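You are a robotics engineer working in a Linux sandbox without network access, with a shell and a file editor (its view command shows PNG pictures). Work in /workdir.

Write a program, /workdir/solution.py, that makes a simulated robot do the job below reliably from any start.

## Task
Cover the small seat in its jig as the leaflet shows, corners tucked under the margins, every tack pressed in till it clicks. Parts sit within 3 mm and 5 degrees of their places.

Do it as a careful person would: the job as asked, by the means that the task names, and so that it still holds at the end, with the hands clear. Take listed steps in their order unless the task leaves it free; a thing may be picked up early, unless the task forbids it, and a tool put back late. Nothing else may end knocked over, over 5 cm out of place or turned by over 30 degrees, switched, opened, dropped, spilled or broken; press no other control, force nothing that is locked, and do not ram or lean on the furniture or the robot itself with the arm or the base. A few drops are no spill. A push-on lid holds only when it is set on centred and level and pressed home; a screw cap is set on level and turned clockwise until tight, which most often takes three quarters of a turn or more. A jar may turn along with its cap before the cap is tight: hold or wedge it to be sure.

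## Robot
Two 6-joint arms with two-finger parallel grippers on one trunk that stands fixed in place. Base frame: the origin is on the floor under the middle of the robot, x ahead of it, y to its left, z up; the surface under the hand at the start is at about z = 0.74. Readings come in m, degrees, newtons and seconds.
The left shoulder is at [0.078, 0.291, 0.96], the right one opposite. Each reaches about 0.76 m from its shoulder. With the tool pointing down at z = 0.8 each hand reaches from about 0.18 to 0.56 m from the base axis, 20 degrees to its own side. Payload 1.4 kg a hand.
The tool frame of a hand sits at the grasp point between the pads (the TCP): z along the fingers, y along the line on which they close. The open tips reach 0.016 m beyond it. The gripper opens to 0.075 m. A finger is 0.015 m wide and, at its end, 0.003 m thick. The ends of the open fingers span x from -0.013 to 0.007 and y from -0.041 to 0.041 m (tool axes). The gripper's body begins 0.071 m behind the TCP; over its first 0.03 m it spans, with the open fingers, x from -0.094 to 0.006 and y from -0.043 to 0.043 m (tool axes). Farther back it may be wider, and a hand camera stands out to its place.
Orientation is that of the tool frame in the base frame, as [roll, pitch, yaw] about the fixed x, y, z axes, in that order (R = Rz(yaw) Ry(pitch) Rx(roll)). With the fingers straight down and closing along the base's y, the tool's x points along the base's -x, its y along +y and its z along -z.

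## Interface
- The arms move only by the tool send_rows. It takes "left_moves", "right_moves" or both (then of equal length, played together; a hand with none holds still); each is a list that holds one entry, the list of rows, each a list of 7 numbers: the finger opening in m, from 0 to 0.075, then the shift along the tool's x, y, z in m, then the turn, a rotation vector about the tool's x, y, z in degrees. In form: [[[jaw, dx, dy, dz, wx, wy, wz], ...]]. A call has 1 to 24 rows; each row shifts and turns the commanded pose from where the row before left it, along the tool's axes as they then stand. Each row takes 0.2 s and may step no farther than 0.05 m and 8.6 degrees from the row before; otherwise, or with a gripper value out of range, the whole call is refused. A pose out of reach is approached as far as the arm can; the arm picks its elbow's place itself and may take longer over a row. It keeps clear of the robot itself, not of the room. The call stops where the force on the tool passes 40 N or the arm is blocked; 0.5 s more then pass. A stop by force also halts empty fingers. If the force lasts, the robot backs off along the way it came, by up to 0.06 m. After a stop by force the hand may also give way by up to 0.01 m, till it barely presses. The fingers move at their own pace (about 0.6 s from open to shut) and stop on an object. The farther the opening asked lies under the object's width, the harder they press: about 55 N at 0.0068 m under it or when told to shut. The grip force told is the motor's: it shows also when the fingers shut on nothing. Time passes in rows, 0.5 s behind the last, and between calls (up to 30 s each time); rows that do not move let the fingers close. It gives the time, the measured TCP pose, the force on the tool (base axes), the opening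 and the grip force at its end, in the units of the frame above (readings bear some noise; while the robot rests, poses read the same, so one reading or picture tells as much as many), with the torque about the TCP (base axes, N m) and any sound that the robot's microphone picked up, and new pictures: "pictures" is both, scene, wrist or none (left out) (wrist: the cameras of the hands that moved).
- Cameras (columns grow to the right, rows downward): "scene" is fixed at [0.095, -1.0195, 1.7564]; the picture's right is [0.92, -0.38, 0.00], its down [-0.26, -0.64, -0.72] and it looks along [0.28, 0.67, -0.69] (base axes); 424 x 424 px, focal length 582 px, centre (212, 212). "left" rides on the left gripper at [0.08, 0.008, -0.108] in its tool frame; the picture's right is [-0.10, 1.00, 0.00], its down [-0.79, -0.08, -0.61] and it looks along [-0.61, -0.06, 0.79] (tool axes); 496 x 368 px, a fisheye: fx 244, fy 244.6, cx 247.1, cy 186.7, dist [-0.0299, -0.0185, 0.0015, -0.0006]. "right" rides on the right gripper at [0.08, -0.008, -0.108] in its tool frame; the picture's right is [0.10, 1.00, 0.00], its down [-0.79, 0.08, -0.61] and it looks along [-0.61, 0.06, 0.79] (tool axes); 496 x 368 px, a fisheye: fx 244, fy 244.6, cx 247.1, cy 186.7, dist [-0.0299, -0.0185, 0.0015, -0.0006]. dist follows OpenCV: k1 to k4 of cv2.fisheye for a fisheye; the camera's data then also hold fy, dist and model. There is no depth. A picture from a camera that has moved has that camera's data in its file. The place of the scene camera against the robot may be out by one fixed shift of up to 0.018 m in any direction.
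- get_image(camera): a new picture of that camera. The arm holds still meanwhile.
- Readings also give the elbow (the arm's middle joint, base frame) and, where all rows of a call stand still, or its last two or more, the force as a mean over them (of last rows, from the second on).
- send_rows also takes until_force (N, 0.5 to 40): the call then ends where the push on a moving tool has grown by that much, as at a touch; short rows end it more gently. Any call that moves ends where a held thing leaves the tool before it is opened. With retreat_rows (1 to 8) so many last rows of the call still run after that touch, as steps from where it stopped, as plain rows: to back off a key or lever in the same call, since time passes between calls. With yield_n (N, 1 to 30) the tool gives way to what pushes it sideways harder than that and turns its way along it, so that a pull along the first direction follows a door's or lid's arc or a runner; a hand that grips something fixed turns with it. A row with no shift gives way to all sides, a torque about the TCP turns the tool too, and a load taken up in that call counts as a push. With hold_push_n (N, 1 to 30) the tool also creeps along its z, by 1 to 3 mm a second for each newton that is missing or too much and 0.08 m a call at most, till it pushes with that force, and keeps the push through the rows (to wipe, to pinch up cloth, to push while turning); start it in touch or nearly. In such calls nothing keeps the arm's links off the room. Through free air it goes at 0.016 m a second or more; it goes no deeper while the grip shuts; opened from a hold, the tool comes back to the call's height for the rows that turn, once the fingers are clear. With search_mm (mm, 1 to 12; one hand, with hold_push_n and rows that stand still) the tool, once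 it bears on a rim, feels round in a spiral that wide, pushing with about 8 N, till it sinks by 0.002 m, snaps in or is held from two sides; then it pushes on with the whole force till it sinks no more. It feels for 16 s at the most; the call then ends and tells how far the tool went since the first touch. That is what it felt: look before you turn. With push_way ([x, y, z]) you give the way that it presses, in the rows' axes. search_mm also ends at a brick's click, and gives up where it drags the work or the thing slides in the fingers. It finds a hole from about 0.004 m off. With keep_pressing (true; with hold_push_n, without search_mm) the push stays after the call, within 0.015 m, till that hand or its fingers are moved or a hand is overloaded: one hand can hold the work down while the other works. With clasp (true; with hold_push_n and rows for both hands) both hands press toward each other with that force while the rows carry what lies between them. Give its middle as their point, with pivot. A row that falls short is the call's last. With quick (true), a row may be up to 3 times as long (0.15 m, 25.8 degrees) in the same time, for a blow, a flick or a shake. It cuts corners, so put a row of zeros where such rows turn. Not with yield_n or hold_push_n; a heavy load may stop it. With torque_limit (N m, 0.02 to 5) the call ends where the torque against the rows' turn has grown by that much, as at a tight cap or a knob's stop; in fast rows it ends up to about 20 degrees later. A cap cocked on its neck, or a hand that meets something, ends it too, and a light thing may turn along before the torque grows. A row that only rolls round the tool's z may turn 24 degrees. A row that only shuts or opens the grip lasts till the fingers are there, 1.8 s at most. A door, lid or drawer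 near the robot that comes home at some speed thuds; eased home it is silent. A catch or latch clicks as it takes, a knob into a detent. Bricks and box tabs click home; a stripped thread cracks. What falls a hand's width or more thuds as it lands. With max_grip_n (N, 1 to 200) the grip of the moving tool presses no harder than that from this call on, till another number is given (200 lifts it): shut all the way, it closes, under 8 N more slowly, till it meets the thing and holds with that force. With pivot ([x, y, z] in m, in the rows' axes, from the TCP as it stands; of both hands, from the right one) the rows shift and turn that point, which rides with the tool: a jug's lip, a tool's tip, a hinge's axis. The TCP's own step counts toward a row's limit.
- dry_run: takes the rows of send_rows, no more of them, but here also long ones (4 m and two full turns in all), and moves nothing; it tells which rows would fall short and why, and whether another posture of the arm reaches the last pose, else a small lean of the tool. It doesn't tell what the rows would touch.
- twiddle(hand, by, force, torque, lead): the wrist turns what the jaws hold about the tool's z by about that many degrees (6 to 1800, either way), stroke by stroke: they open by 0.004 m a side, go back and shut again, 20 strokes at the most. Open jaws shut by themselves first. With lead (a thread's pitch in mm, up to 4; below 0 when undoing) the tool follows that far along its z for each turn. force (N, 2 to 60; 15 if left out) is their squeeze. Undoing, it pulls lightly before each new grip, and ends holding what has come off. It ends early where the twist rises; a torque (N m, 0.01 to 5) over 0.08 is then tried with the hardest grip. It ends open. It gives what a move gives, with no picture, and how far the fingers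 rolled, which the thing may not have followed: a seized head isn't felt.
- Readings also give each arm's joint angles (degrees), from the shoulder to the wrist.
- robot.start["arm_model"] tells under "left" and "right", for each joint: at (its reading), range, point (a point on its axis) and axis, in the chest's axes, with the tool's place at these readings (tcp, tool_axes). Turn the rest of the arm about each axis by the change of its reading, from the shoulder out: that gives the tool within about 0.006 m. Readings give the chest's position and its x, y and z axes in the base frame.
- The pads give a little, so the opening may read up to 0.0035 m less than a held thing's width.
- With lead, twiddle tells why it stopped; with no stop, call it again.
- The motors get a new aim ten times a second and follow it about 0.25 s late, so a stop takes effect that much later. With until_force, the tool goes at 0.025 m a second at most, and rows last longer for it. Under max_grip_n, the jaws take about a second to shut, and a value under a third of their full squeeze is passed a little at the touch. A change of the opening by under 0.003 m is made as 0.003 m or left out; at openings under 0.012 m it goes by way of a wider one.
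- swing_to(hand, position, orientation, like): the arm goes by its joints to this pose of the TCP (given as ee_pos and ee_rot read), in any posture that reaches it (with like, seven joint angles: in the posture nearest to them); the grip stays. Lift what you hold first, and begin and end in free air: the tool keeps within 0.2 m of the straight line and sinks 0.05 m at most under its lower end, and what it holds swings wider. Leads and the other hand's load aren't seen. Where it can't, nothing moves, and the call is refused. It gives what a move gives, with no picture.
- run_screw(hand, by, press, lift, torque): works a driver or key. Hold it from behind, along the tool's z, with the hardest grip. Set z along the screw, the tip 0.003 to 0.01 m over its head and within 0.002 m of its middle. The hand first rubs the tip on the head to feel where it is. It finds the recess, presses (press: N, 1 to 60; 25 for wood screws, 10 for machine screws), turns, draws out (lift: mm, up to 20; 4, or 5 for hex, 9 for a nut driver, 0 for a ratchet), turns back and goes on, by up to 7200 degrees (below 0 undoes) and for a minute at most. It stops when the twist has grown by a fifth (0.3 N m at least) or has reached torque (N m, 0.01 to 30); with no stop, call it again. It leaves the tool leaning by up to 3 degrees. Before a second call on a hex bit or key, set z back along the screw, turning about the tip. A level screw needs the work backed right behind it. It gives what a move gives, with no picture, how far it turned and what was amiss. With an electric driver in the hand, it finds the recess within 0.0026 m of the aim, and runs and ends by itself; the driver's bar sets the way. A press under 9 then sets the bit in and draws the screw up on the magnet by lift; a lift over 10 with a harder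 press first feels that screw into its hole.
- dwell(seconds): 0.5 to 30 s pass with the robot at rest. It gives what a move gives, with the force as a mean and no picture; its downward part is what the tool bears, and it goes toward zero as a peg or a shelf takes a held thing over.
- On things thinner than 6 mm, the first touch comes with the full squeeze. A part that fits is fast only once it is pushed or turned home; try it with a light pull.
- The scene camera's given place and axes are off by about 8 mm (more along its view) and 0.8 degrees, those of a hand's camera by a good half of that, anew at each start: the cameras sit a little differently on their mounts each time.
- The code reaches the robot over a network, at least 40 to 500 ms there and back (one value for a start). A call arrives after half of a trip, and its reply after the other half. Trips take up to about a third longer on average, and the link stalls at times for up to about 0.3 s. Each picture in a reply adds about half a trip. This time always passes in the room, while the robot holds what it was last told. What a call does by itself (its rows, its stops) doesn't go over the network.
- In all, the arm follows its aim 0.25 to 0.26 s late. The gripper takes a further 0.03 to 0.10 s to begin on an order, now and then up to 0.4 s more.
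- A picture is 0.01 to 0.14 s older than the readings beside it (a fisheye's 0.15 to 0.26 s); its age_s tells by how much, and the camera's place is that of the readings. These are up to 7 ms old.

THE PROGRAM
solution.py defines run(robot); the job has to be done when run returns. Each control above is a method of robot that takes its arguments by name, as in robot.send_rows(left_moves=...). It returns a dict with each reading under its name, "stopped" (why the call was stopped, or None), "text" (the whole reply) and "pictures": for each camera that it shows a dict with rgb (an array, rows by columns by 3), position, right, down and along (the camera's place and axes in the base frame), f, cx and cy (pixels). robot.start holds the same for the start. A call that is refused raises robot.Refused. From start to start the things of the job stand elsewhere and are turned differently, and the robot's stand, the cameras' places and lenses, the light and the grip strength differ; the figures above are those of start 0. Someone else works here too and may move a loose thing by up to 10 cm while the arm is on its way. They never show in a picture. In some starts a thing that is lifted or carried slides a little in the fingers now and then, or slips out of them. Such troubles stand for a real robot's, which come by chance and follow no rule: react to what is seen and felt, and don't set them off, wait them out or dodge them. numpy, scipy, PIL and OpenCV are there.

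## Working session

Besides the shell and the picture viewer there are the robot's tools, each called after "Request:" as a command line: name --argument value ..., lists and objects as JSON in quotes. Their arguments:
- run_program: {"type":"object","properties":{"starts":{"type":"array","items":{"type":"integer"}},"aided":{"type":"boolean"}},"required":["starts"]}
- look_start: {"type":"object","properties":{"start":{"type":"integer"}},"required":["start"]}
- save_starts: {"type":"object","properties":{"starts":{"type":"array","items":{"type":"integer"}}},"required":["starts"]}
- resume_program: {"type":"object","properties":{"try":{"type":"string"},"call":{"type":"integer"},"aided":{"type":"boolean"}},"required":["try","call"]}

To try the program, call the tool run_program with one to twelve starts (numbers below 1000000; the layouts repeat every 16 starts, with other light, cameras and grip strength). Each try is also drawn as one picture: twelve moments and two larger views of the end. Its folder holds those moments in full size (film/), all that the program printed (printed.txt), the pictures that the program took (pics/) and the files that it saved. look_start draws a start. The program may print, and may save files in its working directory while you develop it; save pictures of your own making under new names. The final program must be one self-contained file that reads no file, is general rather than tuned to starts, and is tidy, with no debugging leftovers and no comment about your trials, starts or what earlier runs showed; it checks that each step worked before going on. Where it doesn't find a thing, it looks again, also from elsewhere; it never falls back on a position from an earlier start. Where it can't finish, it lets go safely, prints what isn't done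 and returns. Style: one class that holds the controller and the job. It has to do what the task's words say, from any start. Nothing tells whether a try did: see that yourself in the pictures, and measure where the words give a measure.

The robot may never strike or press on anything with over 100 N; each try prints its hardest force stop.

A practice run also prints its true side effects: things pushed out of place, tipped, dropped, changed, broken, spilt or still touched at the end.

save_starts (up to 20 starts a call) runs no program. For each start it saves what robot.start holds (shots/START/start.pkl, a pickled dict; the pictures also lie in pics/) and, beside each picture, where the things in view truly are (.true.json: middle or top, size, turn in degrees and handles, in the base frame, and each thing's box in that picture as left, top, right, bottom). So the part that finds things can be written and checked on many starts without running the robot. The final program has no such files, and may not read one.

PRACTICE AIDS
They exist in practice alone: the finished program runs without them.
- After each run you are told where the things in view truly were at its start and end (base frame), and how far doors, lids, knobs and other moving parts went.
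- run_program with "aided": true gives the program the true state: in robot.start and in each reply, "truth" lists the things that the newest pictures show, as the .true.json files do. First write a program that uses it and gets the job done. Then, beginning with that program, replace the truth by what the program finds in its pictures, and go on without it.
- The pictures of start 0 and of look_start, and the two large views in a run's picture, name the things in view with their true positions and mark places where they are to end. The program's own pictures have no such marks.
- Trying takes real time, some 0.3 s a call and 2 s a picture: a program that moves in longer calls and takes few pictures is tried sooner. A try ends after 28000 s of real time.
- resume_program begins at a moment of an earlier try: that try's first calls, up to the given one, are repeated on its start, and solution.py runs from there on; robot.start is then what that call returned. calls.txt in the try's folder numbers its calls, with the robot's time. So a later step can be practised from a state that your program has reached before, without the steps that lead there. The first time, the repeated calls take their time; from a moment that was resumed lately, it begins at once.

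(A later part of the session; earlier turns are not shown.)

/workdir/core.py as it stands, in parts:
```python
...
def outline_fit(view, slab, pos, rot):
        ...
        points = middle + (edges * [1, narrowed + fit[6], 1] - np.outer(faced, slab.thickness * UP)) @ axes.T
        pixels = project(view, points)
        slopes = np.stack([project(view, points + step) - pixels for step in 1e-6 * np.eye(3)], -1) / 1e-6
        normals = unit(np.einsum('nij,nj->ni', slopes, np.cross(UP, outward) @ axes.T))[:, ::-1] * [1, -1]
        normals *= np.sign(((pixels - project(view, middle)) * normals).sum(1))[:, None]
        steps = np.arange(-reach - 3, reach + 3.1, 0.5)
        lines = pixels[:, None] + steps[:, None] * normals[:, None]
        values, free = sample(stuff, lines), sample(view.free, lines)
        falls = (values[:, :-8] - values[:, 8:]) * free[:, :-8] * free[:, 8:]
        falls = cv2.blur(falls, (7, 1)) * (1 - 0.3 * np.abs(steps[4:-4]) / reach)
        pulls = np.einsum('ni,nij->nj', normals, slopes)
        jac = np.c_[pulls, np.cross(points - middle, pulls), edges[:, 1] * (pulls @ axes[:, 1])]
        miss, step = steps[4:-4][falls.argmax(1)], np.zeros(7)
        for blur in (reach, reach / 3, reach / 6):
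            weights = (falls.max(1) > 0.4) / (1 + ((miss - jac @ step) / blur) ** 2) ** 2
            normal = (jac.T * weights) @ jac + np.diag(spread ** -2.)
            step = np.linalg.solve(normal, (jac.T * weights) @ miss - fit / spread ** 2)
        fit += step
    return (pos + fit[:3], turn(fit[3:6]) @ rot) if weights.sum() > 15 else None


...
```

```bash
cd /workdir && sed -n 1560,2039p core.py
```

```text
                try:
                    self.fold(flap)
                except Trouble as trouble:
                    print(f'{trouble}; trying again')
                    self.let_go(self.active, 0.)
                    self.set_flap(flap, 91.3, 1.5)
                flap.tries += 1
            self.loosen()
            for place in [np.array([0.01, 0, RIM])] + [flap.pivot + 0.02 * flap.inward for flap in flaps]:
                view = self.look_at(place) if flaps else None
                flaps = [flap for flap in flaps if view is None or not self.lies_flat(view, flap)]
            if not flaps:
                return
            for flap in flaps:
                self.set_flap(flap, 0, 45)
                flap.part = None
        raise Trouble(f'the {flaps[0].name} doesn\'t stay down')

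    # ---------------------------------------------------------------- tacks

    def grasps(self, tack):
        """Ways to take a tack, each with its merit: across the head, by the pin or end to end."""
        if abs(tack.axis[2]) > 0.85:
            yaws = range(-165, 181, 15)
            ways = list(product(['head'], yaws, [0], [(0.028, 0, 0), (0.022, 0, 0), (0.028, -0.004, 0)]))
            ways += product(['pin'] if tack.axis[2] > 0 else [], yaws, [0.0135], [(0.018, 0, 0)])
        else:
            yaws = bearing(tack.axis) + np.array([0, 180])
            jaws = [(0.028, 0, 0)] + [(0.022, 0, aside) for aside in (0, 0.002, -0.002, 0.0035, -0.0035, 0.005, -0.005)]
            ways = list(product(['head'], yaws, (0, 0.003, -0.003), jaws))
            ways += product(['pin'], yaws, (0.012, 0.015, 0.018), [(0.014, 0, 0), (0.009, 0, 0)])
            ways += product(['ends'], yaws + 90, [0.007], [(0.032, ahead, 0) for ahead in (0, 0.003, -0.003)])
        for kind, yaw, along, (jaw, ahead, aside) in ways:
            drawback, middle = {'head': (0, 0), 'pin': (0.9, 0.012), 'ends': (1.5, 0.007)}[kind]
            point = tack.head + along * tack.axis + about_z(yaw) @ [ahead, aside, 0]
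            depth = min(0.0045 if kind == 'pin' else 0.006, point[2] - tack.ground - 0.0012)
            for pitch in PITCHES:
                rot = attitude(yaw, pitch)
                pos = point - rot @ [-0.002 + 0.005 * np.sin(np.radians(pitch)), 0, 0.013]
                pos[2] = point[2] - depth + finger_extent(rot, -UP)
                gap = self.clearance(pos, rot, jaw, tack.ground, tack)
                if gap > -0.001 - 0.0004 * min(tack.tries, 3):
                    merit = (1000 * min(gap, 0.0035) - drawback - abs(pitch - 5) / 60
                             - 150 * (abs(along - middle) + abs(ahead)) - 50 * abs(aside) + 20 * jaw)
                    yield Bag(kind=kind, pos=pos, rot=rot, jaw=jaw, yaw=yaw, pitch=pitch, merit=merit)

    def steep_grasp(self, arm, tack):
        """A grasp from which the hand can go on to hold the tack pin down over the seat, or None."""
        if tack.axis[2] < -0.9:
            grasps = [grasp for grasp in self.grasps(tack) if grasp.pitch > 45]
            grasps.sort(key=lambda grasp: abs(wrap(grasp.yaw - self.radial(arm, tack.head))) / 60 - grasp.merit)
            return next((grasp for grasp in grasps if self.reaches(arm, grasp.pos, grasp.rot)), None)
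        if abs(tack.axis[2]) > 0.1 or tack.ground > 0:
            return None
        rot = attitude(bearing(-tack.axis), -STEEP)
        pos = tack.head + tack.axis * (0.0055 - finger_extent(rot, tack.axis))
        pos[2] = tack.ground + 0.0015 + finger_extent(rot, -UP)
        if self.clearance(pos, rot, 0.027, tack.ground) > 0.002 and self.reaches(arm, pos, rot):
            return Bag(kind='head', pos=pos, rot=rot, jaw=0.027)
        return None

    def lay_bys(self, arm, start):
        """Free places on the mat, the handiest first, where a tack would lie right for an arm's steep grasp.

        With no arm named, the tack may lie any way.
        """
        spots = [np.array([x, y, HEAD_RADIUS]) for x in (-0.16, -0.18, -0.09) for y in np.arange(-0.42, 0.43, 0.03)]
        spots.sort(key=lambda spot: np.linalg.norm(spot) + 0.5 * np.linalg.norm(spot - start) + 0.1 * (spot[0] < -0.17))
        for head in spots:
            near = min([np.linalg.norm(tack.head - head) for tack in self.tacks], default=1)
            if near < 0.04 or box_gaps(head[None], self.obstacles()[2:]).min() < 0.022:
                continue
            yaws = np.arange(-133, 134, 7) if arm else np.array([90, -90, 45, -45, 135, -135])
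            if arm:
                suits = [all(self.steep_grasp(arm, Bag(head=head + [shift, 0, 0], axis=tack_axis(yaw, 0), ground=0.))
                             for shift in (0.005, -0.005)) for yaw in yaws]
                leeway = distance_transform_cdt(np.r_[False, suits, False])[1:-1]
                yaws = [yaws[k] for k in np.argsort(-leeway) if leeway[k] > 1][:4]
            for yaw in yaws:
                yield Bag(head=head, axis=tack_axis(yaw, 0), ground=0., tries=0)

    def lay_pose(self, arm, held, place, margin=0.0025):
        """The tool's pose that lays a held tack on its side at a place, or None."""
        for pitch in lay_pitches(held):
            rot = attitude(bearing(place.axis) - bearing(attitude(0, pitch) @ held.axis), pitch)
            pos = place.head - rot @ held.head
            pos[2] = 0.001 + max(tack_extent(rot @ held.axis, -UP) - (rot @ held.head)[2], finger_extent(rot, -UP))
            if self.clearance(pos, rot, 0.034, 0.) > margin and self.reaches(arm, pos, rot):
                return pos, rot
        return None

    def note_tacks(self, view, place):
        """Renew the list of loose tacks by a picture; it is trusted most round the place that it is aimed at.

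        Shadows at the seat or the table's edge can look like tacks, so what shows there counts as tried and comes last.
        """
        taken = [self.hole_place(index) for index, state in enumerate(self.holes) if state != 'empty']
        taken += list(self.on_part(self.ply.part, FINGER_HOLES))
        seen = [tack for tack in self.see_tacks(view) if tack.head[0] < MAT_BACK
                and np.linalg.norm((taken - tack.head)[:, :2], axis=1).min() > 0.018]
        for tack in seen:
            doubtful = bool(np.all(np.abs(tack.head[:2]) < (0.125, 0.145)) or tack.head[0] < TABLE_EDGE + 0.003)
            tack.tries = max([old.tries for old in self.tacks + self.phantoms
                              if np.linalg.norm(old.head - tack.head) < 0.018], default=2 * doubtful)
        unseen = [old for old in self.tacks if all(np.linalg.norm(old.head - tack.head) > 0.018 for tack in seen)]
        self.tacks = seen
        for old in unseen:
            if np.linalg.norm((old.head - place)[:2]) > 0.05 or self.patch(view, old.head).seen < 0.8:
                self.tacks.append(old)
            else:
                old.tries += 1
                self.phantoms.append(old)

    def view_ground(self, place, distance, turned=0):
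        """Look down on a place for tacks; returns the picture, or None if neither arm gets there."""
        arms = self.nearest_arms(place + [0, 0.06 if self.active.side == 'left' else -0.06, 0])
        for arm in arms:
            if self.visit(arm, self.vantage(arm, place, distance, turned), 0.06):
                view = self.look(arm)
                self.note_tacks(view, place)
                return view
        return None

    def seek_tacks(self, times):
        """Look over the front of the table; from the second time on farther afield and from other sides."""
        for side in (-1, 1) if self.active.side == 'right' else (1, -1):
            for x, y in TACK_GROUNDS if times else TACK_GROUNDS[:3]:
                if side * y > TABLE_END:
                    self.view_ground(np.array([x, side * y, 0.]), 0.23, side * (0, 0, 45, -45)[times % 4])

    def inspect(self, tack):
        """Look closely at a tack; from further sides unless it is plain how it lies."""
        last = None
        for turned in np.roll([0, 60, -60], -int(tack.tries > 1) * int(tack.tries)):
            place = tack.head
            view = self.view_ground(place, 0.17, turned)
            if view is None:
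                continue
            tack = min(self.tacks, key=lambda other: np.linalg.norm(other.head - place), default=None)
            if tack is None or np.linalg.norm(tack.head - place) > 0.03:
                raise Trouble('a tack isn\'t where it was')
            self.note(self.active, 'inspect', tack, round(tack.score, 2), round(bearing(tack.axis)))
            plain = tack.score > 0.9 and abs(tack.axis[2]) < 0.1 and unit(view.pos - tack.head)[2] > 0.9
            if plain or last is not None and last.axis @ tack.axis > 0.98:
                return tack
            last = tack
        raise Trouble('it isn\'t clear how a tack lies')

    def take_tack(self, arm, tack, grasp):
        """Take a tack and note its pose in the tool's axes."""
        self.use(arm)
        over = grasp.pos + (0.032 if tack.axis[2] > 0.5 else 0.026) * UP
        self.travel(arm, over, grasp.rot, jaw=grasp.jaw)
        self.close_in(arm, over, grasp.rot, within=0.003)
        view = self.look(arm)
        patch = self.patch(view, tack.head)
        hidden = patch.seen < 0.45 or patch.ray[2] > -0.6
        again = tack if hidden else self.fit_tack(view, project(view, tack.head), like=tack)
        if again.score < 0.45 or np.linalg.norm(again.head - tack.head) > (0.009 if again.score > 0.8 else 0.006):
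            raise Trouble('a tack has moved')
        self.note(arm, 'again', again, grasp.kind, round(again.score, 2), np.round((again.head - tack.head) * 1000, 1))
        pos = grasp.pos + again.head - tack.head
        self.settle(arm, pos + (0.018 if tack.axis[2] > 0.5 else 0.012) * UP, grasp.rot, rows=2)
        self.steer(arm, pos, grasp.rot, rows=5)
        self.grip(arm, 0., 25)
        if abs(arm.width - GRIP_WIDTHS[grasp.kind]) > 0.0017:
            raise Trouble('the fingers don\'t get hold of a tack')
        self.tacks = [other for other in self.tacks if other is not tack]
        arm.held = held = self.in_hand(Bag(head=again.head, axis=tack.axis), *self.tool(arm))
        held.width, held.tries, held.mishaps = arm.width, tack.tries, 0
        if grasp.kind != 'ends':
            held.head[1], held.axis = 0, unit(held.axis * [1, 0, 1])
        self.nudge(arm, 0.025 * UP)
        self.note(arm, 'lifted', held, np.round(held.head * 1000, 1))
        self.check_hold(arm, 'tack', held.width - 0.002)

    @staticmethod
    def in_hand(tack, pos, rot):
        return Bag(head=rot.T @ (tack.head - pos), axis=rot.T @ tack.axis)

    def lay_down(self, arm, places):
        """Lay the held tack down at the first of some places that suits the way it is held; returns that place."""
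        for place in chain(islice(places, 40), self.lay_bys(None, self.tool(arm)[0])):
            pose = self.lay_pose(arm, arm.held, place, 0.0015)
            if pose is not None:
                break
        else:
            raise Trouble('there is no room to lay a tack down')
        self.travel(arm, pose[0] + 0.02 * UP, pose[1])
        self.check_hold(arm, 'tack', arm.held.width - 0.002)
        self.steer(arm, *pose, rows=4)
        place.tries, arm.held = arm.held.tries, None
        self.tacks.append(place)
        self.let_go(arm, arm.width + 0.012)
        return place

    def plan_shift(self, tack):
        """The arm and the grasp that take a tack, and lay-bys for it, at best those of an arm with eyelets to fill."""
        pin_down = Bag(head=np.array([0., 0., 0.009]), axis=attitude(0, 90 - STEEP).T @ -UP)
        arms = self.nearest_arms(tack.head)
        grasps = {(grasp.kind, grasp.yaw, grasp.pitch): grasp
                  for grasp in sorted(self.grasps(tack), key=lambda grasp: grasp.merit)
                  if lay_pitches(self.in_hand(tack, grasp.pos, grasp.rot))}
        ways = sorted(product(grasps.values(), arms), key=lambda way: (way[1] is not arms[0]) - way[0].merit)
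        ways = list(islice(((grasp, arm) for grasp, arm in ways if self.reaches(arm, grasp.pos, grasp.rot, 0.032)
                            and self.clearance(grasp.pos + 0.026 * UP, grasp.rot, grasp.jaw) > 0.003), 24))
        ways = ways[min(max(tack.tries - 2, 0), len(ways) // 2):]
        users = [arm for arm in arms if self.choose_hole(arm, pin_down) is not None]
        everyone, self.tacks = self.tacks, [other for other in self.tacks if other is not tack]
        try:
            for user in users + [None]:
                places = self.lay_bys(user, tack.head)
                for grasp, arm in ways:
                    places, trials = tee(places)
                    held = self.in_hand(tack, grasp.pos, grasp.rot)
                    if any(self.lay_pose(arm, held, place) for place in islice(trials, 40)):
                        self.note(arm, 'shift', grasp.kind, round(grasp.yaw), grasp.pitch, round(grasp.merit, 1), user and user.side)
                        return arm, grasp, places
        finally:
            self.tacks = everyone
        raise Trouble('neither hand can get at a tack')

    def hole_place(self, index):
        """The mouth of an eyelet, as far over toward the hole beneath as is of use."""
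        hole = self.on_part(self.ply.part, PLY_HOLES[index])
        eyelets = np.vstack([self.on_part(flap.part, flap.eyelets) for flap in self.margins])
        eyelet = eyelets[np.linalg.norm(eyelets - hole, axis=1).argmin()]
        return np.r_[(0.6 * hole + 0.4 * eyelet)[:2], RIM + 0.001]

    def insert_pose(self, arm, held, index):
        """The tool's pose that has a held tack's point at the mouth of an eyelet, or None."""
        hole, pitch = self.hole_place(index), min(np.degrees(np.arctan2(held.axis[0], held.axis[2])), 53)
        for turned in (0, 15, -15, 30, -30, 45, -45):
            rot = attitude(self.radial(arm, hole) + turned, pitch)
            pos = hole - rot @ (held.head + PIN_END * held.axis)
            if (self.clearance(pos - 0.009 * UP, rot, 0.027, RIM) > 0.003 and self.stretch(arm, pos, rot) < 0.503
                    and self.reaches(arm, pos - 0.01 * UP, rot, 0.06)):
                return pos, rot
        return None

    def choose_hole(self, arm, held):
        """The empty eyelet that an arm should fill next: its own side and the back come first."""
        side = 1 if arm.side == 'left' else -1
        order = np.argsort(-PLY_HOLES @ [0.7, side, 0] + 0.3 * self.misses)
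        return next((int(i) for i in order if self.holes[i] == 'empty' and self.insert_pose(arm, held, i)), None)

    def insert_tack(self, arm, index):
        """Stand the held tack in an eyelet, feeling round for the opening."""
        held = arm.held
        pos, rot = self.insert_pose(arm, held, index) or (None, None)
        self.goal(arm, pos, rot)
        self.travel(arm, pos + 0.05 * UP, rot)
        self.look(arm)
        self.note(arm, 'carried', held, index)
        mouth = self.hole_place(index) - rot @ (held.head + PIN_END * held.axis)
        ahead = unit(rot[:, 2] * [1, 1, 0])
        for along, aside in FEELERS:
            self.check_hold(arm, 'tack', held.width - 0.002)
            pos = mouth + along * ahead + aside * np.cross(UP, ahead)
            self.settle(arm, pos + 0.004 * UP, rot, rows=2 if along or aside else 5)
            self.note(arm, 'over', held, np.round(self.hole_place(index) * 1000, 1))
            self.steer(arm, pos - 0.005 * UP, rot, rows=4)
            if self.tool(arm)[0][2] > pos[2] - 0.003:
                self.ease(arm, np.zeros(3), np.zeros(3), rows=10, swirl=0.002)
            if self.tool(arm)[0][2] < pos[2] - 0.003:
                self.ease(arm, -0.006 * UP, np.zeros(3), rows=6, swirl=0.001)
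            self.note(arm, 'tried', held, round((pos[2] - self.tool(arm)[0][2]) * 1000, 1))
            if self.tool(arm)[0][2] < pos[2] - 0.007 or arm.width < held.width - 0.002:
                arm.held = None
                if self.holes[index] == 'empty':
                    self.holes[index] = 'standing'
                self.let_go(arm, 0.026, 0.025)
                return
        self.misses[index] += 1
        raise Trouble('a tack doesn\'t go into its eyelet')

    def stand_tack(self, tack):
        """Bring a loose tack into an empty eyelet, by way of a lay-by if it lies awkwardly."""
        for _ in range(3):
            tack = self.inspect(tack)
            for arm in self.nearest_arms(tack.head):
                grasp = self.steep_grasp(arm, tack)
                index = grasp and self.choose_hole(arm, self.in_hand(tack, grasp.pos, grasp.rot))
                if index is not None:
                    self.take_tack(arm, tack, grasp)
                    self.insert_tack(arm, index)
                    return
            arm, grasp, places = self.plan_shift(tack)
            self.take_tack(arm, tack, grasp)
            tack = self.lay_down(arm, places)
        raise Trouble('a tack doesn\'t come to lie right')

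    def press_plan(self, index):
        """The arm and the steepest pose that has the ends of its shut fingers on a tack's head."""
        top = np.r_[self.hole_place(index)[:2], TACK_TOP]
        ways = product(self.arms.values(), (5, 15, 22, 28, 33, 38, 43, 48, 53), (0, 20, -20))
        for arm, pitch, turned in sorted(ways, key=lambda way: way[1] + 12 * (way[0] is not self.active)):
            rot = attitude(self.radial(arm, top) + turned, pitch)
            points = SHUT_FINGERS @ rot.T
            pos = top - points[points[:, 2] < points[:, 2].min() + 0.0003].mean(0)
            if (self.stretch(arm, pos, rot) < 0.495 and self.reaches(arm, pos - 0.01 * UP, rot, 0.045)
                    and self.clearance(pos + 0.006 * UP, rot, 0.) > 0.004 and self.clearance(pos, rot, None) > 0.006):
                self.note(arm, 'press', index, arm.side, pitch, turned)
                return arm, pos, rot
        raise Trouble('neither hand can press a tack')

    def shows_head(self, view, index):
        """Whether a picture shows a tack's head on an eyelet; None where it can't tell."""
        head = np.r_[self.hole_place(index)[:2], TACK_TOP - HEAD_HALF]
        patch = self.patch(view, head)
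        if patch.seen < 0.6 or patch.distance > 0.27 or patch.ray[2] > -0.5:
            return None
        score = tack_match(patch, head[None], -UP[None])[0]
        self.note(self.active, 'standing', index, round(score, 2))
        return bool(score > 0)

    def miss_tack(self, index):
        """Note that an eyelet has lost its tack, which may lie close by."""
        self.holes[index] = 'empty'
        self.misses[index] += 1
        self.tacks.append(Bag(head=self.hole_place(index) + HEAD_RADIUS * UP, axis=UP, ground=RIM, score=0, tries=0))

    def press_tack(self, index):
        """Press a standing tack till it clicks.

        The foam gives under a slow push, so the push is a brisk one. Leaning fingers tend to skid ahead, so they aim at
        the near side of the head and draw back a little.
        """
        arm, pos, rot = self.press_plan(index)
        self.use(arm)
        lean = rot[:, 2] * [1, 1, 0]
        for gap, further in RUN_UPS:
            self.travel(arm, pos + 0.025 * UP, rot, jaw=0.)
            if self.shows_head(self.look(arm), index) is False:
                self.miss_tack(index)
                raise Trouble('a tack doesn\'t stand in its eyelet')
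            if self.holes[index] == 'home':
                return
            self.settle(arm, pos + gap * UP - 0.0105 * lean + further * unit(lean), rot, within=0.0012)
            start, axes = arm.aim
            rows = self.rows_to(arm, start - (0.06 + gap) * (UP + 0.4 * self.heading @ lean), axes, 0.15)
            self.send(arm, rows + self.rows_to(arm, start + 0.01 * UP, axes, 0.15), rest=2, quick=True)
            self.note(arm, 'jab', gap)
            self.loosen()
            if self.reply['stopped']:
                self.let_go(arm, 0., 0.02)
        if self.holes[index] != 'home':
            raise Trouble('a tack doesn\'t click')

    def recover(self):
        """After a mishap: lay down a tack that is still held, or note about where it fell, and draw the hand up."""
        arm = self.active
        held = arm.held
        if held is not None and arm.width > 0.0012:
            held.mishaps += 1
            if held.mishaps < 4:
                self.draw_up(arm, 0.025)
                self.lay_down(arm, self.lay_bys(arm, self.tool(arm)[0]))
                return
            self.nudge(arm, -self.tool(arm)[0][2] * UP, until_force=10)
        if held is not None:
            below = np.r_[self.tool(arm)[0][:2], 0]
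            below[2] = self.ground_under(below) + HEAD_RADIUS
            self.tacks.append(Bag(head=below, axis=UP, ground=0., score=0, tries=0))
        arm.held = None
        self.let_go(arm, min(arm.width + 0.01, 0.075) if arm.jaw < arm.width - 0.002 else arm.jaw, 0.025)

    def check_tacks(self):
        """Look over the seat for a head on every eyelet."""
        unchecked = list(range(len(self.holes)))
        for index in range(len(self.holes)):
            view = self.look_at(self.hole_place(index) * [0.5, 0.5, 1]) if index in unchecked else None
            for other in list(unchecked) if view else ():
                shows = self.shows_head(view, other)
                if shows is not None:
                    unchecked.remove(other)
                    if not shows:
                        self.miss_tack(other)
        return all(state == 'home' for state in self.holes)

    def set_tacks(self):
        """Stand and press one tack after another. A press that keeps failing waits till no tack lies about."""
        searches = 0
        for _ in range(90):
            filled = 'empty' not in self.holes
            if filled:
                self.tacks = []
            tacks = [tack for tack in self.tacks if tack.tries <= 2 * searches]
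            standing = [i for i, state in enumerate(self.holes)
                        if state == 'standing' and self.presses[i] < (9 if filled else 3)]
            try:
                if self.active.held is not None:
                    self.recover()
                elif standing:
                    self.presses[standing[0]] += 1
                    self.press_tack(standing[0])
                elif filled:
                    if self.check_tacks():
                        return
                    if 'empty' not in self.holes:
                        break
                elif tacks:
                    side = 1 if self.active.side == 'left' else -1
                    tack = min(tacks, key=lambda t: t.tries + abs(t.head[1]) + 0.8 * (side * t.head[1] < -0.05))
                    tack.tries += 1
                    self.stand_tack(tack)
                elif searches < 6:
                    searches += 1
                    self.seek_tacks(searches - 1)
                else:
                    break
            except Trouble as trouble:
                print(f'{trouble}; going on')
                self.attempt(self.recover)
        raise Trouble(f'only {self.holes.count("home")} of the {len(self.holes)} tacks have clicked')

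    @staticmethod
    def attempt(step, *arguments):
        try:
            step(*arguments)
        except Trouble as trouble:
            print(trouble)

    # ---------------------------------------------------------------- the job

    def slide_seat(self):
        """Take the ply by its finger holes and slide the whole seat to the middle of the jig."""
        plan = self.plan_carry(self.ply, self.foam.seated * UP, 0.)
        if plan is None:
            raise Trouble('neither arm can take the ply')
        arm, held, _ = plan
        self.use(arm)
        self.take_slab(arm, self.ply, held)
        pos, rot = self.tool(arm)
        offset = DRAG + [self.fit[self.ply.part][0], (pos + rot @ held.pos)[1], 0.]
        for _ in range(5):
            miss = (pos - offset - self.tool(arm)[0]) * [1, 1, 0]
            if np.linalg.norm(miss) < 0.0005 or np.linalg.norm(self.lag(arm)) > 0.012 or self.reply['stopped']:
                break
            self.nudge(arm, miss, rest=2)
            self.note(arm, 'nudged', np.round(miss * 1000, 1), np.round((self.tool(arm)[0] - pos) * 1000, 1), np.round(self.lag(arm) * 1000, 1), self.reply[arm.side + '_contact_force'])
        self.note(arm, 'slid', offset, self.tool(arm)[0] - pos)
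        for thing in [self.ply] + self.margins:
            self.fit[thing.part][:2] += (self.tool(arm)[0] - pos)[:2]

    def centre_seat(self):
        """Folding and pressing shove the seat about in its jig; bring it back, and check the tacks once more."""
        for _ in range(3):
            self.note(self.active, 'found', self.fit[self.ply.part])
            if np.linalg.norm(self.fit[self.ply.part][:2] + DRAG[:2]) < 0.0012:
                break
            self.attempt(self.slide_seat)
            self.let_go(self.active, 0.053)
            self.loosen()
            self.set_tacks()
        if np.linalg.norm(self.fit[self.ply.part][:2]) > 0.003:
            raise Trouble('the seat doesn\'t sit in the middle of its jig')

    def prepare(self):
        self.find_jig()
        self.survey()
        self.seat_slab(self.foam)
        self.foam.part = None  # The ply is about to hide it, so it is a landmark no more.
        self.seat_slab(self.ply)
        self.fold_flaps(self.corners)
        self.ply.covered = True
        self.fold_flaps(self.margins)

    def run(self):
        try:
            self.prepare()
            self.set_tacks()
            self.centre_seat()
            print('The seat is covered, and all ten tacks have clicked.')
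        except Exception as trouble:
            print(f'Not done: {trouble}.')
            if self.active is not None:
                self.attempt(self.recover)
        if self.active is not None:
            self.attempt(self.park, self.active)
```

```bash
cd /workdir && cat t107.py && cat build.py && cat t109.py
```

```text
from devx import *
import copy
C=pickle.load(open('carries.pkl','rb')); res={'foam':[],'ply':[]}; ims=[]
for c in C:
    held=copy.deepcopy(c.held); e=None; c.slab.unsquashed={"foam":0.0285,"ply":0.015}[c.slab.name]
    for v in c.views:
        v.rgb=v.rgb.astype(np.float32); pos,rot=v.tool_pos,v.tool_rot
        fit=outline_fit(v,c.slab,pos+rot@held.pos,rot@held.rot)
        if fit is not None:
            shift, spin = rot.T @ (fit[0] - pos) - held.pos, rotvec(rot.T @ fit[1] @ held.rot.T)
            trust = 1 if np.linalg.norm(shift) > 0.003 else 0.6
            held.pos, held.rot = held.pos + trust * shift, turn(trust * spin) @ held.rot
        R=rot@held.rot; e=1000*(pos+rot@held.pos-c.slab.thickness/2*R[:,2]-v.true); dt=np.degrees(np.arccos(R[2,2]))-v.tilt
    if e is None or len(c.views)<3: continue
    res[c.slab.name].append(np.r_[e,dt])
    if np.abs(e[:2]).max()>3 or abs(dt)>2.5 or fit is None:
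        print(c.run,v.n,v.side,c.slab.name,e.round(1),round(dt,1),'nofit' if fit is None else '')
        st=looks_like(c.slab.name,v,cv2.GaussianBlur(v.rgb,(0,0),0.7))
        ims.append(cv2.resize(np.vstack([v.rgb.clip(0,255)[:260],255*np.dstack([st]*3)[:260]]).astype(np.uint8),None,fx=0.55,fy=0.55))
for k,r in res.items(): r=np.array(r); print(k,len(r),'median',np.median(r,0).round(2),'sd',r.std(0).round(2))
if ims: tile(ims[:10],5)
"core.py -> solution.py without the notes"
import re,ast,sys
s=open('/workdir/core.py').read()
s=s.replace("    def note(self, *what):\n        pass\n\n","")
s=''.join(l for l in s.splitlines(True) if not l.lstrip().startswith('self.note('))
head='''"""Cover a small seat: foam and ply into the linen, corners in, margins over them, ten tacks pressed till they click.

The arms' readings are too coarse for this job. So the hand cameras keep measuring the arms' errors against the holes
of the jig and the parts, and every move is planned in the jig's frame with these errors taken out.
"""
'''
s=head+s+'''

def run(robot):
    SeatCoverer(robot).run()
'''
ast.parse(s); assert '.note(' not in s
open(sys.argv[1] if len(sys.argv)>1 else '/workdir/solution.py','w').write(s); print(len(s.splitlines()),'lines')
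from devx import *
import copy
C=pickle.load(open('carries.pkl','rb')); ims=[]
c=[c for c in C if c.run=='052_start924' and c.slab.name=='foam'][0]; c.slab.unsquashed=0.0285
held=copy.deepcopy(c.held)
def draw(im,v,pos,rot,col):
    P=np.array([(1,1),(1,-1),(-1,-1),(-1,1),(1,1)])*c.slab.half
    for z in (0,-0.03):
        Q=np.vstack([np.linspace(np.r_[a,z],np.r_[b,z],30) for a,b in zip(P,P[1:])])
        cv2.polylines(im,[project(v,pos+Q@rot.T).round().astype(np.int32)],False,col)
for v in c.views:
    v.rgb=v.rgb.astype(np.float32); pos,rot=v.tool_pos,v.tool_rot
    fit=outline_fit(v,c.slab,pos+rot@held.pos,rot@held.rot); im=v.rgb.clip(0,255).astype(np.uint8).copy()
    if fit:
        draw(im,v,*fit,(255,0,0)); print(v.n,v.width,(1000*(fit[0]-0.015*fit[1][:,2]-v.true)).round(1),np.degrees(rotvec(fit[1])).round(1),v.tilt,(1000*(pos+rot@held.pos-0.015*fit[1][:,2]-v.true)).round(1))
        held.pos,held.rot=rot.T@(fit[0]-pos),rot.T@fit[1]
    st=looks_like('foam',v,cv2.GaussianBlur(v.rgb,(0,0),0.7))
    ims.append(np.vstack([im[:260],(255*np.dstack([st,st,st*v.free])[:260]).astype(np.uint8)]))
tile(ims,3)
```

```bash
cd /workdir && grep -n "import\|exec" devx.py | head; python t107.py; python - <<'E'
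import re
s=open('/workdir/core.py').read()
print(s.count("return cv2.erode(free, np.ones((3, 3)))"))
E
```

```text
1:import sys, pickle, os, traceback
3:from core import *
78:    import core,shutil; core.print=say; shutil.copy(core.__file__,'core.py')
106:        import glob
052_start924 55 left foam [-5.3 -1.4 -0.1] 0.9 
foam 43 median [-0.52  0.14  0.85  0.14] sd [1.05 0.92 0.87 0.49]
ply 33 median [ 0.86 -0.91  0.26  0.22] sd [0.59 0.9  0.59 0.52]
1
```

```bash
cd /workdir && cp core.py old_core17.py && python - <<'E'
s=open('/workdir/core.py').read()
old="            weights = (falls.max(1) > 0.4) / (1 + ((miss - jac @ step) / blur) ** 2) ** 2\n"
new="            weights = shows * (falls.max(1) > 0.4) / (1 + ((miss - jac @ step) / blur) ** 2) ** 2\n"
assert old in s
s=s.replace(old,new)
old="        falls = (values[:, :-8] - values[:, 8:]) * free[:, :-8] * free[:, 8:]\n"
new="        shows = free[:, np.abs(steps) < 5].all(1)\n"+old
s=s.replace(old,new)
open('/workdir/core.py','w').write(s)
E
python t107.py; python t109.py
```

```text
052_start924 55 left foam [-5.3 -1.6 -0.1] 1.0 
foam 43 median [-0.53  0.16  0.87  0.19] sd [1.04 0.93 0.87 0.49]
ply 33 median [ 0.87 -0.91  0.26  0.25] sd [0.58 0.9  0.59 0.52]
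51 0.0275 [-5.7 -1.8  1.2] [ 0.3  0.5 -0.8] 1 [ 1.  -1.8  1.2]
53 0.0275 [-5.7 -1.3 -0.5] [  0.2 -11.8   0.1] 11 [-5.7 -1.6 -0.8]
55 0.0275 [-5.4 -1.5 -0.1] [  0.4 -11.8   0.1] 11 [-5.5 -1.5  0.2]
```

View /workdir/v/a.png

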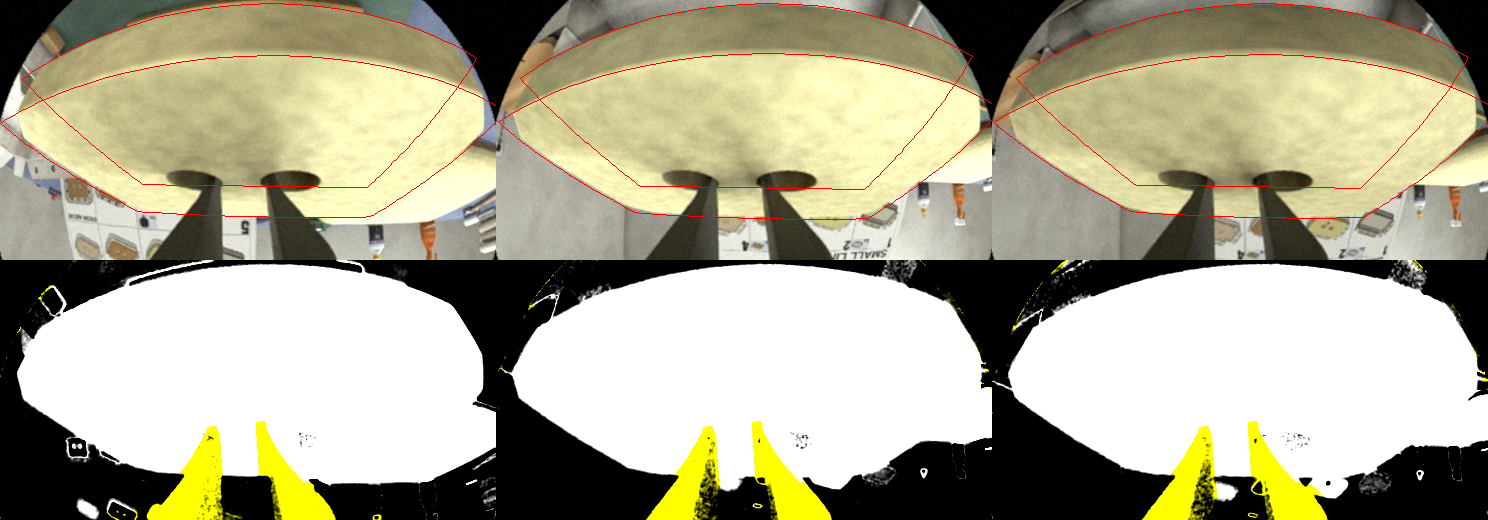

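```bash
cd /workdir && cp old_core17.py core.py && python build.py && awk 'length>120' solution.py; python -m pyflakes solution.py 2>&1 | head; cp solution.py final_v7.py
```

```text
2025 lines
python3.13: No module named pyflakes
```

Request:
run_program --starts '[401,413,403,411,417,400,402,404,405,406,407,414]'

```text
start 401: the program ran to its end; ended at 1737 s after 693 calls; force stops 2, the hardest at 40 N; side effects: none; picture: runs/070_start401/film.png
truly, at the start (base frame, m): firm foam slab middle [0.585, 0.275, 0.775], turned -90.0 degrees; drilled seat ply middle [0.585, -0.335, 0.765], turned -90.0 degrees; press tack middle [0.398, 0.15, 0.76], turned 53.0 degrees; press tack middle [0.336, 0.083, 0.748], turned -107.0 degrees; press tack middle [0.372, 0.002, 0.76], turned 58.0 degrees; press tack middle [0.365, 0.331, 0.76], turned 5.0 degrees; press tack middle [0.419, 0.411, 0.76], turned -2.0 degrees; press tack middle [0.423, -0.077, 0.76], turned -34.0 degrees; press tack middle [0.341, -0.42, 0.748], turned 100.0 degrees; press tack middle [0.376, -0.367, 0.76], turned 12.0 degrees; press tack middle [0.427, -0.175, 0.76], turned -54.0 degrees; press tack middle [0.452, -0.334, 0.76], turned -99.0 degrees; front linen margin middle [0.454, -0.03, 0.812], turned to -35.1 degrees (shut -60.0, open 93.0); front left linen corner middle [0.468, 0.087, 0.811], turned to -35.1 degrees (shut -60.0, open 93.0); front right linen corner middle [0.468, -0.147, 0.811], turned to -35.1 degrees (shut -60.0, open 93.0); left linen margin middle [0.56, 0.101, 0.812], turned to -35.1 degrees (shut -60.0, open 93.0)
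truly, at the end (base frame, m): firm foam slab middle [0.562, -0.029, 0.771], turned -90.0 degrees; drilled seat ply middle [0.56, -0.031, 0.79], turned -90.0 degrees; press tack middle [0.636, 0.029, 0.798], turned 120.0 degrees; press tack middle [0.59, 0.07, 0.798], turned 169.0 degrees; press tack middle [0.591, -0.132, 0.798], turned -154.0 degrees; press tack middle [0.53, 0.07, 0.798], turned 137.0 degrees; press tack middle [0.484, 0.029, 0.798], turned 139.0 degrees; press tack middle [0.636, -0.091, 0.798], turned -164.0 degrees; press tack middle [0.484, -0.031, 0.798], turned -174.0 degrees; press tack middle [0.484, -0.091, 0.798], turned -164.0 degrees; press tack middle [0.531, -0.132, 0.798], turned -168.0 degrees; press tack middle [0.636, -0.031, 0.798], turned -164.0 degrees; yellow air stapler magazine slide middle [0.415, 0.868, 0.762], slid to 0.0 (shut 0.0, open 0.11)
truly, parts that move: front linen margin turns from -60 (shut) to 93 (open) degrees: -35.1 at the start, -42.8 to 91.8 on the way, 91.2 at the end; front left linen corner turns from -60 (shut) to 93 (open) degrees: -35.1 at the start, -36.9 to 91 on the way, 90.7 at the end; front right linen corner turns from -60 (shut) to 93 (open) degrees: -35.1 at the start, -37 to 91.1 on the way, 90.7 at the end; left linen margin turns from -60 (shut) to 93 (open) degrees: -35.1 at the start, -38.5 to 91.5 on the way, 91.2 at the end; back left linen corner turns from -60 (shut) to 93 (open) degrees: -35.1 at the start, -39 to 90.9 on the way, 90.7 at the end; yellow air stapler magazine slide slides from 0 (shut) to 110 (open) mm: 0 at the start, 0 to 0 on the way, 0 at the end; right linen margin turns from -60 (shut) to 93 (open) degrees: -35.1 at the start, -36.3 to 91.4 on the way, 91.2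 at the end; back right linen corner turns from -60 (shut) to 93 (open) degrees: -35.1 at the start, -35.4 to 90.9 on the way, 90.7 at the end
the foam has left the fingers; looking again
the fingers don't get hold of a tack; going on
the fingers don't get hold of a tack; going on
The seat is covered, and all ten tacks have clicked.

start 413: the program ran to its end; ended at 1713 s after 671 calls; force stops 0; side effects: none; picture: runs/070_start413/film.png
truly, at the start (base frame, m): firm foam slab middle [0.585, 0.275, 0.775], turned -90.0 degrees; drilled seat ply middle [0.585, -0.335, 0.765], turned -90.0 degrees; press tack middle [0.409, 0.028, 0.76], turned 159.0 degrees; press tack middle [0.467, 0.282, 0.76], turned 145.0 degrees; press tack middle [0.421, 0.435, 0.748], turned 75.0 degrees; press tack middle [0.358, 0.176, 0.76], turned -89.0 degrees; press tack middle [0.444, 0.226, 0.76], turned 97.0 degrees; press tack middle [0.453, -0.399, 0.76], turned 176.0 degrees; press tack middle [0.385, -0.387, 0.76], turned -62.0 degrees; press tack middle [0.458, -0.35, 0.76], turned 173.0 degrees; press tack middle [0.373, -0.353, 0.76], turned 66.0 degrees; press tack middle [0.368, -0.301, 0.76], turned 77.0 degrees; front right linen corner middle [0.468, -0.147, 0.811], turned to -35.1 degrees (shut -60.0, open 93.0); front linen margin middle [0.454, -0.03, 0.812], turned to -35.1 degrees (shut -60.0, open 93.0); front left linen corner middle [0.468, 0.087, 0.811], turned to -35.1 degrees (shut -60.0, open 93.0); right linen margin middle [0.56, -0.161, 0.812], turned to -35.1 degrees (shut -60.0, open 93.0)
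truly, at the end (base frame, m): firm foam slab middle [0.56, -0.03, 0.771], turned -90.0 degrees; drilled seat ply middle [0.56, -0.031, 0.79], turned -90.0 degrees; press tack middle [0.59, -0.132, 0.798], turned 171.0 degrees; press tack middle [0.484, 0.029, 0.798], turned -166.0 degrees; press tack middle [0.484, -0.031, 0.798], turned 167.0 degrees; press tack middle [0.589, 0.07, 0.798], turned 133.0 degrees; press tack middle [0.529, 0.07, 0.798], turned 179.0 degrees; press tack middle [0.636, 0.029, 0.798], turned -177.0 degrees; press tack middle [0.484, -0.091, 0.798], turned -53.0 degrees; press tack middle [0.636, -0.031, 0.798], turned 180.0 degrees; press tack middle [0.53, -0.132, 0.798], turned -131.0 degrees; press tack middle [0.636, -0.091, 0.798], turned -114.0 degrees; yellow air stapler magazine slide middle [0.414, 0.868, 0.762], slid to 0.0 (shut 0.0, open 0.11)
truly, parts that move: front right linen corner turns from -60 (shut) to 93 (open) degrees: -35.1 at the start, -35.7 to 91 on the way, 90.7 at the end; front linen margin turns from -60 (shut) to 93 (open) degrees: -35.1 at the start, -36.1 to 92.5 on the way, 91.2 at the end; front left linen corner turns from -60 (shut) to 93 (open) degrees: -35.1 at the start, -36 to 90.8 on the way, 90.7 at the end; right linen margin turns from -60 (shut) to 93 (open) degrees: -35.1 at the start, -35.6 to 91.5 on the way, 91.2 at the end; left linen margin turns from -60 (shut) to 93 (open) degrees: -35.1 at the start, -35.7 to 91.2 on the way, 91.2 at the end; back left linen corner turns from -60 (shut) to 93 (open) degrees: -35.1 at the start, -35.8 to 90.7 on the way, 90.7 at the end; yellow air stapler magazine slide slides from 0 (shut) to 110 (open) mm: 0 at the start, 0 to 0 on the way,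 0 at the end; back right linen corner turns from -60 (shut) to 93 (open) degrees: -35.1 at the start, -35.9 to 91 on the way, 90.7 at the end
The seat is covered, and all ten tacks have clicked.

start 403: the program ran to its end; ended at 1896 s after 743 calls; force stops 1, the hardest at 40 N; side effects: none; picture: runs/070_start403/film.png
truly, at the start (base frame, m): firm foam slab middle [0.535, 0.175, 0.775], turned -90.0 degrees; drilled seat ply middle [0.535, -0.435, 0.765], turned -90.0 degrees; press tack middle [0.33, -0.166, 0.76], turned 52.0 degrees; press tack middle [0.374, -0.131, 0.76], turned -82.0 degrees; press tack middle [0.285, 0.162, 0.748], turned -13.0 degrees; press tack middle [0.285, 0.109, 0.748], turned -24.0 degrees; press tack middle [0.355, 0.33, 0.751], turned 99.0 degrees; press tack middle [0.367, -0.309, 0.76], turned -89.0 degrees; press tack middle [0.279, -0.404, 0.751], turned -179.0 degrees; press tack middle [0.366, -0.599, 0.748], turned -126.0 degrees; press tack middle [0.382, -0.561, 0.76], turned -53.0 degrees; press tack middle [0.324, -0.459, 0.76], turned -16.0 degrees; front right linen corner middle [0.418, -0.247, 0.811], turned to -35.1 degrees (shut -60.0, open 93.0); front linen margin middle [0.403, -0.13, 0.812], turned to -35.1 degrees (shut -60.0, open 93.0); front left linen corner middle [0.418, -0.013, 0.811], turned to -35.1 degrees (shut -60.0, open 93.0); right linen margin middle [0.51, -0.261, 0.812], turned to -35.1 degrees (shut -60.0, open 93.0)
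truly, at the end (base frame, m): firm foam slab middle [0.51, -0.13, 0.771], turned -89.0 degrees; drilled seat ply middle [0.509, -0.13, 0.79], turned -90.0 degrees; press tack middle [0.539, -0.231, 0.798], turned -145.0 degrees; press tack middle [0.433, -0.131, 0.798], turned 69.0 degrees; press tack middle [0.479, -0.029, 0.798], turned 114.0 degrees; press tack middle [0.539, -0.029, 0.798], turned 136.0 degrees; press tack middle [0.433, -0.071, 0.798], turned 70.0 degrees; press tack middle [0.585, -0.19, 0.798], turned 176.0 degrees; press tack middle [0.479, -0.231, 0.798], turned -71.0 degrees; press tack middle [0.585, -0.07, 0.798], turned -161.0 degrees; press tack middle [0.433, -0.191, 0.798], turned 169.0 degrees; press tack middle [0.585, -0.13, 0.798], turned 171.0 degrees; yellow air stapler magazine slide middle [0.365, 0.768, 0.762], slid to 0.0 (shut 0.0, open 0.11); yellow air stapler hose coupler middle [0.256, 0.832, 0.762], turned -82.0 degrees; front right linen corner middle [0.438, -0.227, 0.796], turned to 90.7 degrees (shut -60.0, open 93.0); right linen margin middle [0.51, -0.234, 0.798], turned to 91.2 degrees (shut -60.0, open 93.0)
truly, parts that move: front right linen corner turns from -60 (shut) to 93 (open) degrees: -35.1 at the start, -35.8 to 91.7 on the way, 90.7 at the end; front linen margin turns from -60 (shut) to 93 (open) degrees: -35.1 at the start, -35.8 to 91.6 on the way, 91.2 at the end; front left linen corner turns from -60 (shut) to 93 (open) degrees: -35.1 at the start, -35.5 to 91 on the way, 90.7 at the end; right linen margin turns from -60 (shut) to 93 (open) degrees: -35.1 at the start, -35.6 to 91.4 on the way, 91.2 at the end; back right linen corner turns from -60 (shut) to 93 (open) degrees: -35.1 at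 the start, -35.5 to 92.8 on the way, 90.7 at the end; yellow air stapler magazine slide slides from 0 (shut) to 110 (open) mm: 0 at the start, 0 to 0 on the way, 0 at the end; yellow air stapler trigger turns from 0 (shut) to 14 (open) degrees: -0 at the start, -0 to -0 on the way, -0 at the end; left linen margin turns from -60 (shut) to 93 (open) degrees: -35.1 at the start, -40.3 to 91.3 on the way, 91.2 at the end
the foam has left the fingers; looking again
a tack doesn't come to lie right; going on
a tack doesn't go into its eyelet; going on
The seat is covered, and all ten tacks have clicked.

start 411: the program ran to its end; ended at 1616 s after 607 calls; force stops 1, the hardest at 40 N; side effects: none; picture: runs/070_start411/film.png
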